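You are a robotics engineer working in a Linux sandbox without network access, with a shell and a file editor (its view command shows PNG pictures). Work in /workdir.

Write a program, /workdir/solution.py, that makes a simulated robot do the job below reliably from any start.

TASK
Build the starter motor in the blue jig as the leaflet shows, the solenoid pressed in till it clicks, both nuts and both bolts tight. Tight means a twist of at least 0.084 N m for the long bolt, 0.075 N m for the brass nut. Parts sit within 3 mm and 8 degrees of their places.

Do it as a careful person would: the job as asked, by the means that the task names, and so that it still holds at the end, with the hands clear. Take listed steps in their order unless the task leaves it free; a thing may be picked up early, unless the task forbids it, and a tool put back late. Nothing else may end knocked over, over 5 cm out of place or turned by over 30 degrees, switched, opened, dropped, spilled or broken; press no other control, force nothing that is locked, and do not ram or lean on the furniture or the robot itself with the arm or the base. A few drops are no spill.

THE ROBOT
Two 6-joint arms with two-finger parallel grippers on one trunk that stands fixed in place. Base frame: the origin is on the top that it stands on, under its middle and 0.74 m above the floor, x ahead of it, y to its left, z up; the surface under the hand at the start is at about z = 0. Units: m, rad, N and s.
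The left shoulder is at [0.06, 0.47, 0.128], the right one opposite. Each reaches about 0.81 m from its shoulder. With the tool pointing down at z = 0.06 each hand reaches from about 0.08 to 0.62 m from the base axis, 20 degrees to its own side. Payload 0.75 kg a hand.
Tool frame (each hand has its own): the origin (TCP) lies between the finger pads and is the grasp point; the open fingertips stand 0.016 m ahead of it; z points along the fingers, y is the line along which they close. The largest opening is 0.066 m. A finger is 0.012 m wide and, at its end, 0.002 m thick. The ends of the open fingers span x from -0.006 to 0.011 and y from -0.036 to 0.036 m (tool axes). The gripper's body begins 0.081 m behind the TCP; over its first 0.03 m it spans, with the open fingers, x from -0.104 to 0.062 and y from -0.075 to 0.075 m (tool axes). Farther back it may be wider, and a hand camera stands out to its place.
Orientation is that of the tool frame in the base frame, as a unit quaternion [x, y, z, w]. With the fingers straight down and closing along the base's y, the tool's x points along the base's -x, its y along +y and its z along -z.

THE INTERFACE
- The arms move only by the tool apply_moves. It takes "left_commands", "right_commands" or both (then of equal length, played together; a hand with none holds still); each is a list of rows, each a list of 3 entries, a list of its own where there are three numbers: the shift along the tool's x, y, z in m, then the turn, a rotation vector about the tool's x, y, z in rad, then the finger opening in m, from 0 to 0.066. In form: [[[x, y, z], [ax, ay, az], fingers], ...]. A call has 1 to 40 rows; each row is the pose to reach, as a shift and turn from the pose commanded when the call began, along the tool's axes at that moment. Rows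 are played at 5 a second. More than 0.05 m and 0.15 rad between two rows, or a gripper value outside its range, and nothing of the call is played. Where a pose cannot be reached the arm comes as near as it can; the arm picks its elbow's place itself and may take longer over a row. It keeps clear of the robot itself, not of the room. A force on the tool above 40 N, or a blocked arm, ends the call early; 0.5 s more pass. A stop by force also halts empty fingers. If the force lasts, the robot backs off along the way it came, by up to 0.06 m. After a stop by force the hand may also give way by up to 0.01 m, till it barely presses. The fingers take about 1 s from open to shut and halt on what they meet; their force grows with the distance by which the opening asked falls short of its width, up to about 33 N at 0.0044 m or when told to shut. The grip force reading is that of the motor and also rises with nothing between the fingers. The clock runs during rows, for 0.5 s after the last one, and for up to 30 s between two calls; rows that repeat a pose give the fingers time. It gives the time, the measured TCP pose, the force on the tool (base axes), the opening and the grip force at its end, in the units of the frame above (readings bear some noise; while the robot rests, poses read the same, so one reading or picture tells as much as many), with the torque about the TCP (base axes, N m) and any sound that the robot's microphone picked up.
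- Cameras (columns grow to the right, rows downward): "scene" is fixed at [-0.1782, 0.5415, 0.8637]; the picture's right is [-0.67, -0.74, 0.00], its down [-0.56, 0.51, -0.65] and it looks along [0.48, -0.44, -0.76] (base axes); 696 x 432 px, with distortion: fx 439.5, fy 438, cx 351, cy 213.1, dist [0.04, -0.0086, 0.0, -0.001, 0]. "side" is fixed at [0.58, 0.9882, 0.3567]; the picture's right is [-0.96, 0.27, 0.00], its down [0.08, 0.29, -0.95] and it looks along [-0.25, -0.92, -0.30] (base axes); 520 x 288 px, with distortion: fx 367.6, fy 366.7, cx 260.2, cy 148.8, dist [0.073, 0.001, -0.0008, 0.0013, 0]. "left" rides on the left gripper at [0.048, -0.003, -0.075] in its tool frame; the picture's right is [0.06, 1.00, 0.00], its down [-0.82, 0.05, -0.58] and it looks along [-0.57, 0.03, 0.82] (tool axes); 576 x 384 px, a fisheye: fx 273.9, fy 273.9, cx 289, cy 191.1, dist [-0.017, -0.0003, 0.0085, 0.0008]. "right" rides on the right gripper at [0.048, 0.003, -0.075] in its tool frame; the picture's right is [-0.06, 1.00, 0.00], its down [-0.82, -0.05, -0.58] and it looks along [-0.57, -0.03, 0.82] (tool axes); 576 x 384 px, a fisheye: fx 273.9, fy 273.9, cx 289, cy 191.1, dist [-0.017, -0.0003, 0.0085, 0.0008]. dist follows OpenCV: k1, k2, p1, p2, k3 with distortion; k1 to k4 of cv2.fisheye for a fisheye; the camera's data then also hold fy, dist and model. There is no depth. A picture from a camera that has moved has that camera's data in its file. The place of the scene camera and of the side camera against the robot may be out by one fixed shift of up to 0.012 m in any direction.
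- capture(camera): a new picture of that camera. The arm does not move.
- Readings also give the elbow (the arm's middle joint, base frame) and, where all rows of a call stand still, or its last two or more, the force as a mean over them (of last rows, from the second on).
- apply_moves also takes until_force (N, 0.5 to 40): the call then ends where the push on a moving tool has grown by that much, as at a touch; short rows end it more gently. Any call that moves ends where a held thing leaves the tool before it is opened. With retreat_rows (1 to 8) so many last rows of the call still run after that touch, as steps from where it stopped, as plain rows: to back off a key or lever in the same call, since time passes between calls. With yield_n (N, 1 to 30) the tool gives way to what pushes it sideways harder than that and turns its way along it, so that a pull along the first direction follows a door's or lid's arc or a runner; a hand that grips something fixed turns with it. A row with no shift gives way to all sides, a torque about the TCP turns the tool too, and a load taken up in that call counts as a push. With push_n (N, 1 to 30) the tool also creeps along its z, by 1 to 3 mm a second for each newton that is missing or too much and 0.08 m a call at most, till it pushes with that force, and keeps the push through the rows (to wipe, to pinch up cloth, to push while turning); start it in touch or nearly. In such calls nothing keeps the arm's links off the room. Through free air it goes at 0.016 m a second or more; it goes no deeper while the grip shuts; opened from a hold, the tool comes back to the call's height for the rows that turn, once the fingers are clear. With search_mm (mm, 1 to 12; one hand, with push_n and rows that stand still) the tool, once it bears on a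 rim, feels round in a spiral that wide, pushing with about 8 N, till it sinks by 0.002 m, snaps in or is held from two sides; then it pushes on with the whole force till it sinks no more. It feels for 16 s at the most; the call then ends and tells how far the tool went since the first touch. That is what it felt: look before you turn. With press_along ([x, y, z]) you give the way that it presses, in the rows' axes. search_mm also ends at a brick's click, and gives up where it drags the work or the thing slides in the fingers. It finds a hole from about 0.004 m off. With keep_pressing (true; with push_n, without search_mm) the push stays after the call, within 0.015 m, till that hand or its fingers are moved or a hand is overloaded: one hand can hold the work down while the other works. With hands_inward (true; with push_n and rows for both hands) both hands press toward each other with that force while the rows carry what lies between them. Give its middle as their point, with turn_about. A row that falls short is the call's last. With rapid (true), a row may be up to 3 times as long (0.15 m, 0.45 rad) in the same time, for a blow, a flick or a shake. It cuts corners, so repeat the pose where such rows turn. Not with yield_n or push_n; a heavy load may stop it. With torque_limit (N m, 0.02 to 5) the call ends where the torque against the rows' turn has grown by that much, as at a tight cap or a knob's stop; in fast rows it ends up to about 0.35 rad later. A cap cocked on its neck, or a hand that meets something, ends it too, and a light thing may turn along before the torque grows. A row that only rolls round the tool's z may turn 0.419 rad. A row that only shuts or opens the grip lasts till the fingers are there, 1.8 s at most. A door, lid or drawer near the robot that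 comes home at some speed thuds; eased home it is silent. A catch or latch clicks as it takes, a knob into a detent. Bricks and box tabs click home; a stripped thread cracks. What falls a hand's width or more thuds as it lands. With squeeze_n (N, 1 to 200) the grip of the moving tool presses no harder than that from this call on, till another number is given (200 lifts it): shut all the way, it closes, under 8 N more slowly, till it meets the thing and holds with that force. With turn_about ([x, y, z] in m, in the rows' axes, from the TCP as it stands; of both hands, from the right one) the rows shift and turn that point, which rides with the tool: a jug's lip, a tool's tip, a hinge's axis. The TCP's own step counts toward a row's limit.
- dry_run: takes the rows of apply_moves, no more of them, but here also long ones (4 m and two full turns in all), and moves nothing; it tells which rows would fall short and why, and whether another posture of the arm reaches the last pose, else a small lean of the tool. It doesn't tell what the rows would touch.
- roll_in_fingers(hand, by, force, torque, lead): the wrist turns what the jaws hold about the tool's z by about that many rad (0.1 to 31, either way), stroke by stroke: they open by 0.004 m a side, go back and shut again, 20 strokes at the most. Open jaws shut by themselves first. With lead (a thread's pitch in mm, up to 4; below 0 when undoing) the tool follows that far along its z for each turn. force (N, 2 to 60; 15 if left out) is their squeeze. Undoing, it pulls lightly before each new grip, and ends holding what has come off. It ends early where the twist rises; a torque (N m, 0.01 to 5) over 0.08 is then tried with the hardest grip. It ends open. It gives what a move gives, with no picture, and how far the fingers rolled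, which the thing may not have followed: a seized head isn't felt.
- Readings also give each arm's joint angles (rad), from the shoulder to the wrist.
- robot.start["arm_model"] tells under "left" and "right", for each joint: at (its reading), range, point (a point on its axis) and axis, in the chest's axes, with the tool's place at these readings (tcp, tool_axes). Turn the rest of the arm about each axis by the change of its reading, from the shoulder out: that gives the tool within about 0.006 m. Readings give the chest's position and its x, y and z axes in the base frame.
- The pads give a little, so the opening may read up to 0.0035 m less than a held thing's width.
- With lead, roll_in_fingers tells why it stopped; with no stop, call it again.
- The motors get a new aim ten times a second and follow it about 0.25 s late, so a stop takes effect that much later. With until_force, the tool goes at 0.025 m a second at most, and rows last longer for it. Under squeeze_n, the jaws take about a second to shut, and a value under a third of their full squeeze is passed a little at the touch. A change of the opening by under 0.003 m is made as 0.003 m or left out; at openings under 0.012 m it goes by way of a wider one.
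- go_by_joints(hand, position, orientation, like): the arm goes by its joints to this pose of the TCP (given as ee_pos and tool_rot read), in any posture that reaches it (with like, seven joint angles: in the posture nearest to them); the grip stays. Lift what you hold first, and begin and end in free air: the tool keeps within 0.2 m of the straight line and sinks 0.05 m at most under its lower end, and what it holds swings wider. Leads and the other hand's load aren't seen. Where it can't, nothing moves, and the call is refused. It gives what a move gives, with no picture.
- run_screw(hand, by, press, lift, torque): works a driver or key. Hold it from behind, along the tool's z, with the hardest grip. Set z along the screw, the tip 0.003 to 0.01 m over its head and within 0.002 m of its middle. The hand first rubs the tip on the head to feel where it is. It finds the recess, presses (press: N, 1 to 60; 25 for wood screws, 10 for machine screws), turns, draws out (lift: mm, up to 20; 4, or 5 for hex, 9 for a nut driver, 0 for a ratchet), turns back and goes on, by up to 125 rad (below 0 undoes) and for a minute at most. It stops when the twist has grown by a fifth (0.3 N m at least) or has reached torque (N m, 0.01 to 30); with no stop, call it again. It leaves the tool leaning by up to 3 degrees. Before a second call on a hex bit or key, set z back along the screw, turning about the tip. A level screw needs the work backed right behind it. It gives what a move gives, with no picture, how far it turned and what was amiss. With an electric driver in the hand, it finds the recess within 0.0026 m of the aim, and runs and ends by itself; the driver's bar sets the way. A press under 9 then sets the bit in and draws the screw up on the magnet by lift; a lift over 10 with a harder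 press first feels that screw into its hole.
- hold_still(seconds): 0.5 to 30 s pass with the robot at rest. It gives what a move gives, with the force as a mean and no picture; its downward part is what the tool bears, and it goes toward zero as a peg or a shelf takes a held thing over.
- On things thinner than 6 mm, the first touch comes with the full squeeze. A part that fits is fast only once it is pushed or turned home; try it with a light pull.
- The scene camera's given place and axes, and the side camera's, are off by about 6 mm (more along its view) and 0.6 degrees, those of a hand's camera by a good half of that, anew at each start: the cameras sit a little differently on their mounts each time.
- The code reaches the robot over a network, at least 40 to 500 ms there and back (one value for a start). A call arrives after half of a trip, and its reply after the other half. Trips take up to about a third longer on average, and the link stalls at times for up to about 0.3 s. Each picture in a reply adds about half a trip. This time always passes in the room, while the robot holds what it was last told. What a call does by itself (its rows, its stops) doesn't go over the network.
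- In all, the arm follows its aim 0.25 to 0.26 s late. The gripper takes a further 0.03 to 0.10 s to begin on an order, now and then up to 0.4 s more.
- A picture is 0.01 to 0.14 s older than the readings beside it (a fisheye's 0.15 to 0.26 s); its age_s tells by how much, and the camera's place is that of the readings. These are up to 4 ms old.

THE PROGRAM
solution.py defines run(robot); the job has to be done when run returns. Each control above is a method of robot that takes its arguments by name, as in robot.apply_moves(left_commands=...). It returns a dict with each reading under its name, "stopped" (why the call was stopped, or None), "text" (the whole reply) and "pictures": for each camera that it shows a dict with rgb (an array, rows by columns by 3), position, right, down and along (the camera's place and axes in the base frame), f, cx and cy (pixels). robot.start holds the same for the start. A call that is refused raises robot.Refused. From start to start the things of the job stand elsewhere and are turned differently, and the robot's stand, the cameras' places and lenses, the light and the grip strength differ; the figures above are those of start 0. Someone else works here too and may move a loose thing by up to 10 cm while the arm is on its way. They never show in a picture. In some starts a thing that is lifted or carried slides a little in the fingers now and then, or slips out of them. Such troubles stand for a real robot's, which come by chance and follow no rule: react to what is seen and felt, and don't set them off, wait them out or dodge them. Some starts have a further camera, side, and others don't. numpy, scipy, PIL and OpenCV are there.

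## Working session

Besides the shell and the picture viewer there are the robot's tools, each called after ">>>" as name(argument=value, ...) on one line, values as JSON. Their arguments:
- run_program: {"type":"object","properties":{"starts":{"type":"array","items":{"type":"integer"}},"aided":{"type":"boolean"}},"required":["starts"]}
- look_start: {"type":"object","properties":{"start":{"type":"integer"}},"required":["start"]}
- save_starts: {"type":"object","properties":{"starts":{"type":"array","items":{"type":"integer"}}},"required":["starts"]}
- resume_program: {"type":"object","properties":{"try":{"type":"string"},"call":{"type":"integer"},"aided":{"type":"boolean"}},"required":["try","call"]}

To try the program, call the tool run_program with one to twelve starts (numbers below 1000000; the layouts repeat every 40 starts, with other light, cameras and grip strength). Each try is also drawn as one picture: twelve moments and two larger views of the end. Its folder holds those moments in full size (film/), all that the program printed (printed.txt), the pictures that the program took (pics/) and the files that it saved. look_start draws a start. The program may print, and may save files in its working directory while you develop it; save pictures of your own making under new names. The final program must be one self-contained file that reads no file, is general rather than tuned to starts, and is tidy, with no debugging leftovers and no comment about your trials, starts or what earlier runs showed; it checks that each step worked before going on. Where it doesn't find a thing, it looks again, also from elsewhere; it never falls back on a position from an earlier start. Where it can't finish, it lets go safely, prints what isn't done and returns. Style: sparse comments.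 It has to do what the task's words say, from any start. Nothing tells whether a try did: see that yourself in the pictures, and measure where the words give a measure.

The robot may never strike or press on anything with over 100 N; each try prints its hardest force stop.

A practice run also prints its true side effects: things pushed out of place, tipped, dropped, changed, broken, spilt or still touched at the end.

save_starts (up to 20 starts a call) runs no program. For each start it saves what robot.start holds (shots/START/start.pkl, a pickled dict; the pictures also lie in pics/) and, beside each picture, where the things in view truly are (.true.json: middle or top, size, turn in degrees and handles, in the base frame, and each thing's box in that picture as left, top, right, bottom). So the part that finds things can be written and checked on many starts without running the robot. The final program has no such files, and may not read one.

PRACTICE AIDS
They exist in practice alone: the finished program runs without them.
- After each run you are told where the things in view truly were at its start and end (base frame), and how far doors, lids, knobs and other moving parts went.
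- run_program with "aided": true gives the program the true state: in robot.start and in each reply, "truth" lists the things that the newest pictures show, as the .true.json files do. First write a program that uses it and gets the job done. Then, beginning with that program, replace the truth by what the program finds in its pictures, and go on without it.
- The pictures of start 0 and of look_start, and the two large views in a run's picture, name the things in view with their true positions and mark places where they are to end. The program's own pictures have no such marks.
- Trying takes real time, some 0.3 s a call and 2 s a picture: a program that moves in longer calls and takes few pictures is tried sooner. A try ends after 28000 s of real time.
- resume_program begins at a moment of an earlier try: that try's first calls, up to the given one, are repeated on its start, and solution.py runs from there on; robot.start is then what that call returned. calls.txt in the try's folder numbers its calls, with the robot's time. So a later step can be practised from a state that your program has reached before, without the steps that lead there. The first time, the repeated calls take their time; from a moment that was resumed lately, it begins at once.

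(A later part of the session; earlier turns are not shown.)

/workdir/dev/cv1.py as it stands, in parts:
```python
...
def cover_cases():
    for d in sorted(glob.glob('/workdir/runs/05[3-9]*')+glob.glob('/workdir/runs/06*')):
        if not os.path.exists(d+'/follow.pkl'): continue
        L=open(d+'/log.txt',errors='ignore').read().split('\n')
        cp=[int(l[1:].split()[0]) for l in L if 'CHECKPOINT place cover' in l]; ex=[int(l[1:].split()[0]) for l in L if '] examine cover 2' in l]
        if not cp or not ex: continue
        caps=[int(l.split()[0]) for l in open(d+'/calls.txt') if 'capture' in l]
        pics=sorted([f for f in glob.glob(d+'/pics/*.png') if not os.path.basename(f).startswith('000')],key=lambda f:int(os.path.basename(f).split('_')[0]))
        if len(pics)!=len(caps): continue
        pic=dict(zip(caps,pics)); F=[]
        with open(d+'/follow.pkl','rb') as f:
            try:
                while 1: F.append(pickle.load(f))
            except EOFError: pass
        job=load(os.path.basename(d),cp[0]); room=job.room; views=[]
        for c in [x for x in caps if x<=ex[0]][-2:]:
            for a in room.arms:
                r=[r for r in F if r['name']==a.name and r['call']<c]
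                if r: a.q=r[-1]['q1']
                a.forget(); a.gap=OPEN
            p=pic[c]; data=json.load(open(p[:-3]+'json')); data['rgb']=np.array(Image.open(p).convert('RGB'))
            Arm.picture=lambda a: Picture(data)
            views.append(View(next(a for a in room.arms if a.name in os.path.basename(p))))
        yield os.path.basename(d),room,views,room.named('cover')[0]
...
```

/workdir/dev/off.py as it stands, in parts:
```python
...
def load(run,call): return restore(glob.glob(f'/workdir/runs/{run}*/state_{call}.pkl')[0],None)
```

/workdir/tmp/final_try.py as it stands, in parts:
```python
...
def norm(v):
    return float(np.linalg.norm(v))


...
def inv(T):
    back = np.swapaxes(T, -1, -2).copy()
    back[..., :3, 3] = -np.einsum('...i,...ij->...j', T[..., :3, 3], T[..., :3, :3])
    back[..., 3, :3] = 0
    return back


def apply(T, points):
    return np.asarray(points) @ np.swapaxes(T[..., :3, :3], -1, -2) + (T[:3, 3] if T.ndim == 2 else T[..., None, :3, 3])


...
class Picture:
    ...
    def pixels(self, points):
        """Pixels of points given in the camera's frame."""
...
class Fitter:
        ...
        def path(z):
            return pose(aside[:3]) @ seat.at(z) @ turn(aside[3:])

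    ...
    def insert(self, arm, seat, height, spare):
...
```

View /workdir/runs/071_start2023/film.png

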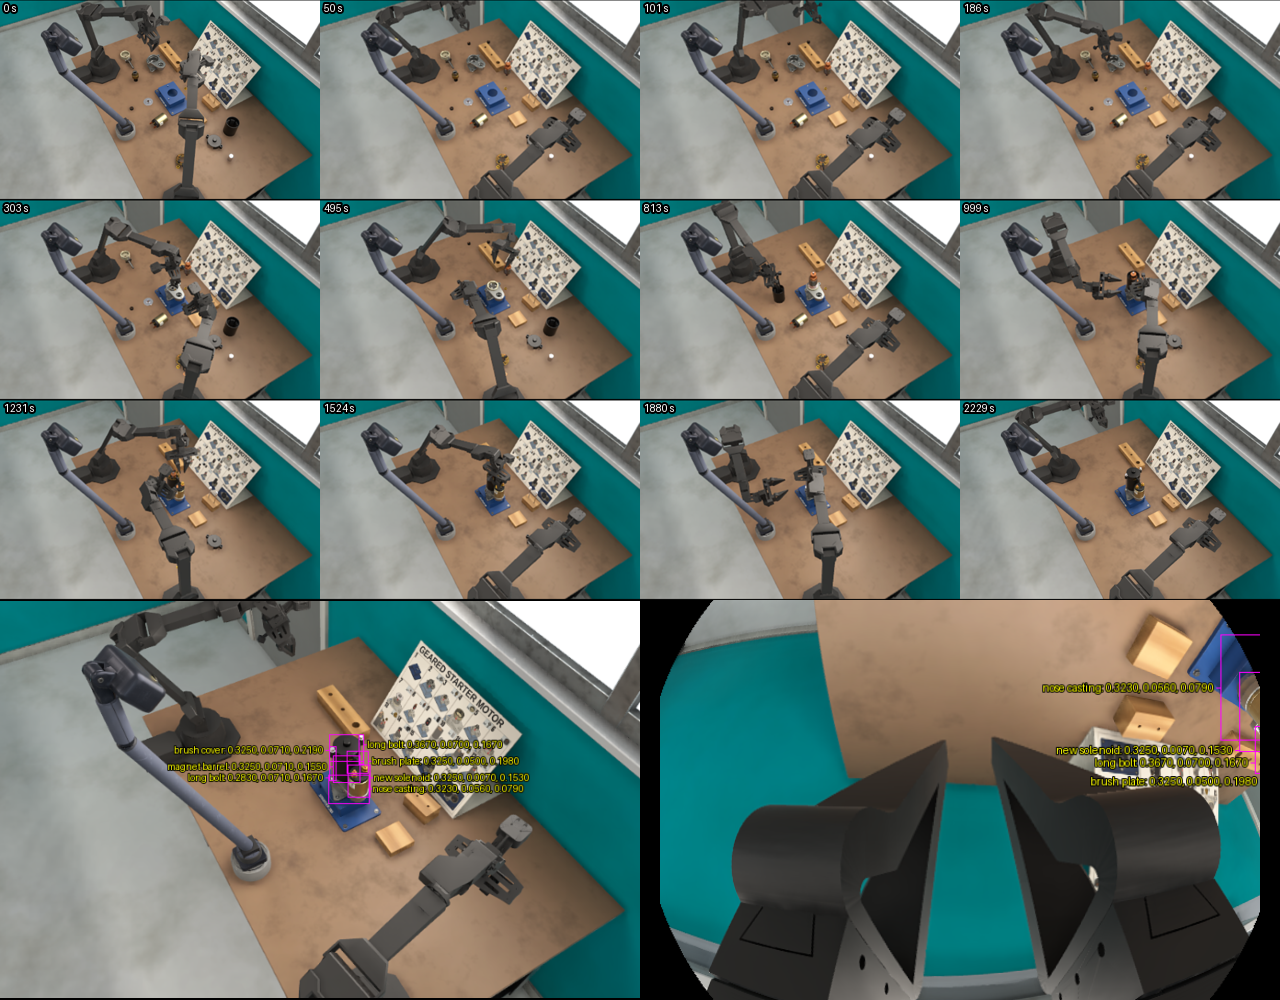

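```bash
cd /workdir; cat runs/071_start2020/pics/999_right.json | head -c 700; echo; cat > tmp/chk.py <<'EOF'
import sys,glob,json,os,numpy as np,cv2
sys.dont_write_bytecode=True
sys.path.insert(0,'/workdir'); import solution as S
jig={2020:(.325,-.03),2021:(.326,-.03),2022:(.325,-.03),2023:(.325,.07),2024:(.325,-.08),2025:(.325,-.03),2026:(.275,-.03),2027:(.325,-.03),2028:(.275,-.08),2029:(.275,-.08)}
def pics(s):
    out=[]
    for f in glob.glob(f'/workdir/runs/071_start{s}/pics/*.json'):
        b=os.path.basename(f)[:-5]
        if b.split('_')[-1] in('left','right') and b.split('_')[0].isdigit(): out.append((int(b.split('_')[0]),f))
    return sorted(out)
def crop(f,p,half,size=150):
    d=json.load(open(f)); im=cv2.imread(f[:-5]+'.png'); d['rgb']=im; P=S.Picture(d)
    c=S.apply(S.inv(P.given),np.array(p)); px=P.pixels(c); r=half/np.linalg.norm(c)*274
    M=np.array([[size/2/r,0,size/2-px[0]*size/2/r],[0,size/2/r,size/2-px[1]*size/2/r]])
    o=cv2.warpAffine(im,M,(size,size),flags=cv2.INTER_CUBIC); o=(255*(o/255.)**0.7).astype('u1')
    return o
def geo(f,p):
    d=json.load(open(f)); v=np.array(p)-d['position']; n=np.linalg.norm(v); return n,v@d['along']/n,v/n
if __name__=='__main__':
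    rows=[]
    for s,(x,y) in jig.items():
        p=(x,y-0.066,0.189); P=pics(s); last=P[-1][0]
        c=[(n,f) for n,f in P if n>last-520 and geo(f,p)[0]<0.2 and geo(f,p)[1]>0.75 and geo(f,p)[2][1]>-0.45]
        ch=[]
        for n,f in c[::-1]:
            if all(np.linalg.norm(geo(f,p)[2]-geo(g,p)[2])>0.25 for _,g in ch): ch.append((n,f))
        t=[crop(f,p,0.04,160) for n,f in ch[:4]]
        for o,(n,f) in zip(t,ch): cv2.putText(o,f'{s}:{n}/{last}',(2,12),0,0.4,(0,255,255))
        rows.append(np.hstack(t+[np.zeros((160,160,3),'u1')]*(4-len(t))))
    cv2.imwrite('/workdir/tmp/nuts.png',np.vstack([np.hstack(rows[i:i+2]) for i in range(0,10,2)]))
EOF
python3 tmp/chk.py
```

```text
{"position": [0.6041, -0.3434, 0.1456], "right": [0.9973, -0.0733, -0.0033], "down": [-0.0556, -0.785, 0.6169], "along": [-0.0479, -0.6151, -0.7871], "f": 273.9, "cx": 289.0, "cy": 191.1, "fy": 273.9, "dist": [-0.017, -0.0003, 0.0085, 0.0008], "model": "fisheye", "age_s": 0.189}
```

View /workdir/tmp/nuts.png

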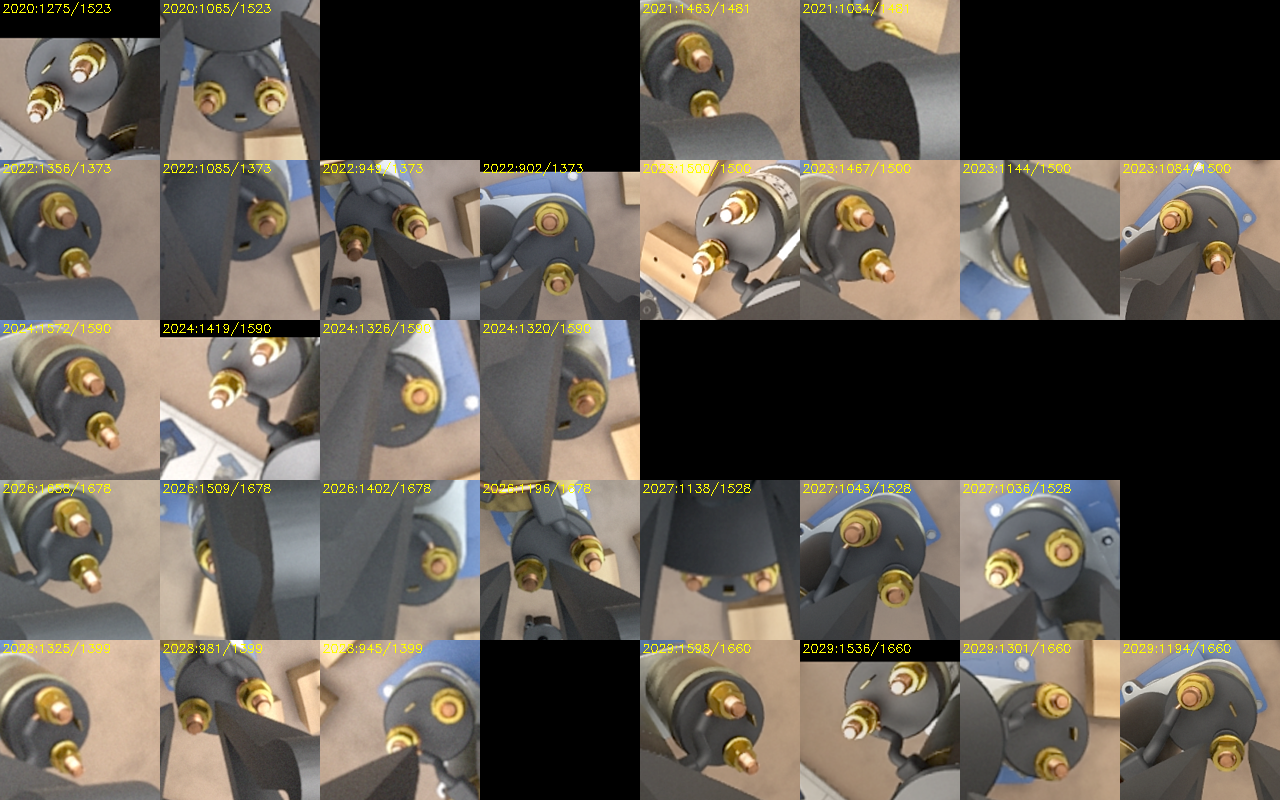

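```bash
cd /workdir; cut -d' ' -f4- runs/071*/calls.txt | sort | uniq -c | sort -rn | head; cat > tmp/chk2.py <<'EOF'
import sys; sys.path.insert(0,'/workdir/tmp')
from chk import *
row=[]
for s in (2027,2021):
    x,y=jig[s]; p=(x,y-0.066,0.189); P=pics(s); last=P[-1][0]
    c=[(n,f) for n,f in P if n>last-430 and geo(f,p)[0]<0.3 and geo(f,p)[1]>0.6]
    ch=[]
    for n,f in c[::-1]:
        if all(np.linalg.norm(geo(f,p)[2]-geo(g,p)[2])>0.2 for _,g in ch): ch.append((n,f))
    t=[crop(f,p,0.04,160) for n,f in ch[:8]]
    for o,(n,f) in zip(t,ch): cv2.putText(o,f'{s}:{n}/{last}',(2,12),0,0.4,(0,255,255))
    row.append(np.hstack(t+[np.zeros((160,160,3),'u1')]*(8-len(t))))
for s in (2020,2021,2022,2024,2025,2028):
    x,y=jig[s]; p=(x,y,0.118); P=pics(s)
    c=[(n,f) for n,f in P if 330<n<520 and geo(f,p)[0]<0.26 and geo(f,p)[1]>0.8 and geo(f,p)[2][2]<-0.4]
    ch=[c[i] for i in np.linspace(0,len(c)-1,16).astype(int)]
    t=[crop(f,p,0.034,80) for n,f in ch]
    for o,(n,f) in zip(t,ch): cv2.putText(o,f'{s%100}:{n}',(2,10),0,0.35,(0,255,255))
    row.append(np.hstack(t))
cv2.imwrite('/workdir/tmp/pl.png',np.vstack(row))
EOF
python3 -B tmp/chk2.py
```

```text
  11182 apply_moves
   3514 capture
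     79 go_by_joints
```

View /workdir/tmp/pl.png

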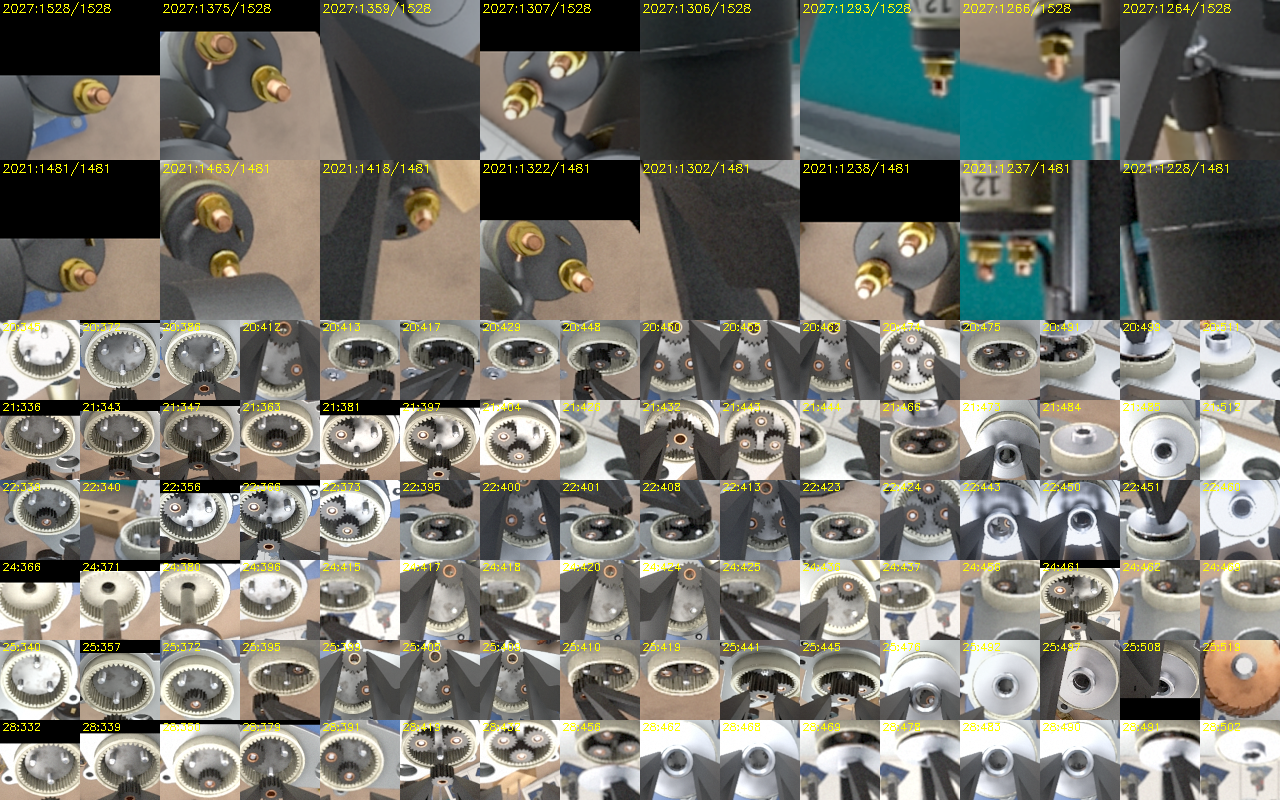

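```bash
cd /workdir; for d in runs/071*; do echo "$d: $(grep go_by $d/calls.txt | awk '{printf "%s(%ds) ",$1,$2}')"; done; cat > tmp/chk3.py <<'EOF'
import sys; sys.path.insert(0,'/workdir/tmp')
from chk import *
row=[]
for s,a,b in ((2024,470,570),(2025,440,482)):
    x,y=jig[s]; p=(x,y,0.118); P=pics(s)
    c=[(n,f) for n,f in P if a<n<b and geo(f,p)[0]<0.3 and geo(f,p)[1]>0.75 and geo(f,p)[2][2]<-0.3]
    ch=[c[i] for i in np.linspace(0,len(c)-1,20).astype(int)]
    t=[crop(f,p,0.036,128) for n,f in ch]
    for o,(n,f) in zip(t,ch): cv2.putText(o,f'{s%100}:{n}',(2,10),0,0.35,(0,255,255))
    row+=[np.hstack(t[:10]),np.hstack(t[10:])]
cv2.imwrite('/workdir/tmp/pl.png',np.vstack(row))
EOF
python3 -B tmp/chk3.py
```

```text
runs/071_start2020: 1(0s) 7(6s) 839(1234s) 933(1418s) 1400(2163s) 1449(2232s) 1471(2265s) 
runs/071_start2021: 1(0s) 7(5s) 190(305s) 340(476s) 826(1117s) 943(1323s) 960(1351s) 1321(1849s) 1373(1933s) 1391(1956s) 1409(1984s) 1425(2007s) 
runs/071_start2022: 1(0s) 7(5s) 809(1104s) 903(1278s) 1287(1802s) 1305(1829s) 1323(1856s) 
runs/071_start2023: 1(0s) 7(5s) 918(1394s) 1098(1678s) 1414(2180s) 1429(2204s) 1446(2224s) 
runs/071_start2024: 1(0s) 7(6s) 287(520s) 1001(1639s) 1127(1883s) 1142(1908s) 1495(2479s) 1513(2511s) 1531(2533s) 
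runs/071_start2025: 1(0s) 7(7s) 844(1400s) 944(1613s) 1393(2349s) 1512(2542s) 1530(2576s) 
runs/071_start2026: 1(0s) 7(7s) 208(369s) 434(750s) 1079(1723s) 1170(1901s) 1581(2579s) 1596(2607s) 1619(2640s) 
runs/071_start2027: 1(0s) 7(5s) 447(715s) 945(1452s) 1053(1640s) 1070(1671s) 1458(2220s) 1475(2246s) 
runs/071_start2028: 1(0s) 7(6s) 852(1171s) 952(1361s) 970(1391s) 1328(1914s) 1345(1938s) 
runs/071_start2029: 1(0s) 7(7s) 1071(1884s) 1186(2109s) 1584(2793s) 1599(2820s) 
```

View /workdir/tmp/pl.png

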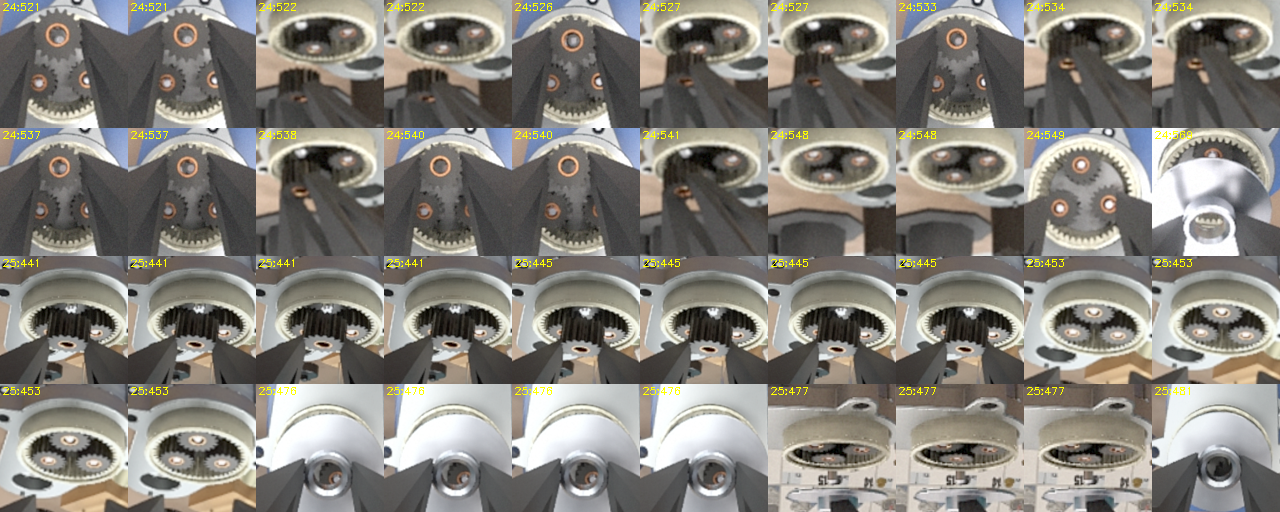

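```bash
cd /workdir; cat > tmp/chk4.py <<'EOF'
import sys; sys.path.insert(0,'/workdir/tmp')
from chk import *
rows=[]
for s,call in ((2021,190),(2021,340),(2024,287),(2026,208),(2026,434),(2027,447)):
    d=f'/workdir/runs/071_start{s}'
    caps=[int(l.split()[0]) for l in open(d+'/calls.txt') if 'capture' in l]
    fs=sorted((int(os.path.basename(f).split('_')[0]),f) for f in glob.glob(d+'/pics/*.png') if not os.path.basename(f).startswith('000'))
    print(s,len(caps),len(fs))
    i=np.searchsorted(caps,call)+len(fs)-len(caps)
    t=[]
    for j in range(i-3,i+3):
        o=cv2.resize(cv2.imread(fs[j][1]),(252,168),interpolation=cv2.INTER_AREA)
        cv2.putText(o,f'{s} call {caps[j-len(fs)+len(caps)]} '+fs[j][1].split('_')[-1][:1]+(' after' if j>=i else ''),(2,12),0,0.4,(0,255,255)); t.append(o)
    rows.append(np.hstack(t))
cv2.imwrite('/workdir/tmp/pl.png',np.vstack(rows))
EOF
python3 -B tmp/chk4.py
```

```text
2021 320 320
2021 320 320
2024 359 359
2026 412 412
2026 412 412
2027 322 322
```

View /workdir/tmp/pl.png

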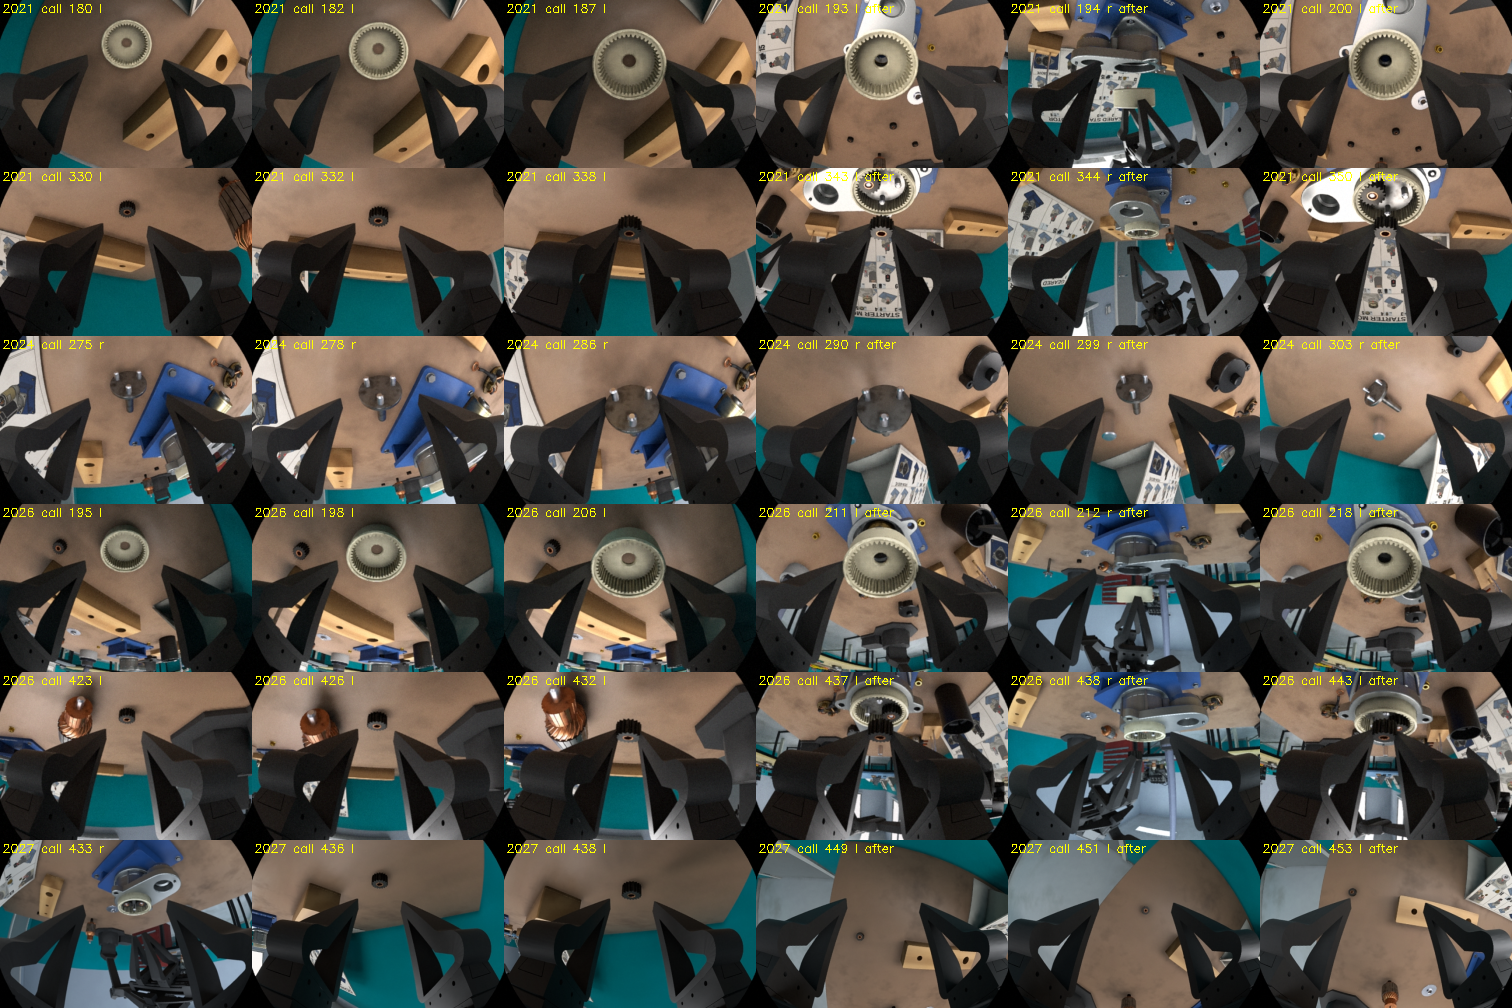

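```bash
cd /workdir; cmp solution.py runs/071_start2020/solution.py && echo same; grep -n "#" solution.py | grep -v "# -----" | cut -c1-150; grep -n "print(" solution.py; grep -n -i "truth\|trial \|debug\|todo:\|start [0-9]\|open(\|imread\|np.load\|sleep" solution.py | cut -c1-140
```

```text
same
954:            # A stop ends the other hand's push, too.
1388:    # The side that faces the inside mirrors the dark barrel, so only the other edge can be trusted.
1924:                # The depth of a small part is poorly seen from its own hand.
2310:# Swatches of each stuff: log brightness, red over blue and greenness, all against the bench's.
2917:        print('The starter motor is built.')
2919:        print(f'Stopped: {trouble}. Not done:', ', '.join(f'{action} {seat.name}' for action, seat in job.todo))
2784:        while self.todo:
2792:        if not self.room.latched and ('click', self.catch) not in self.todo:
```

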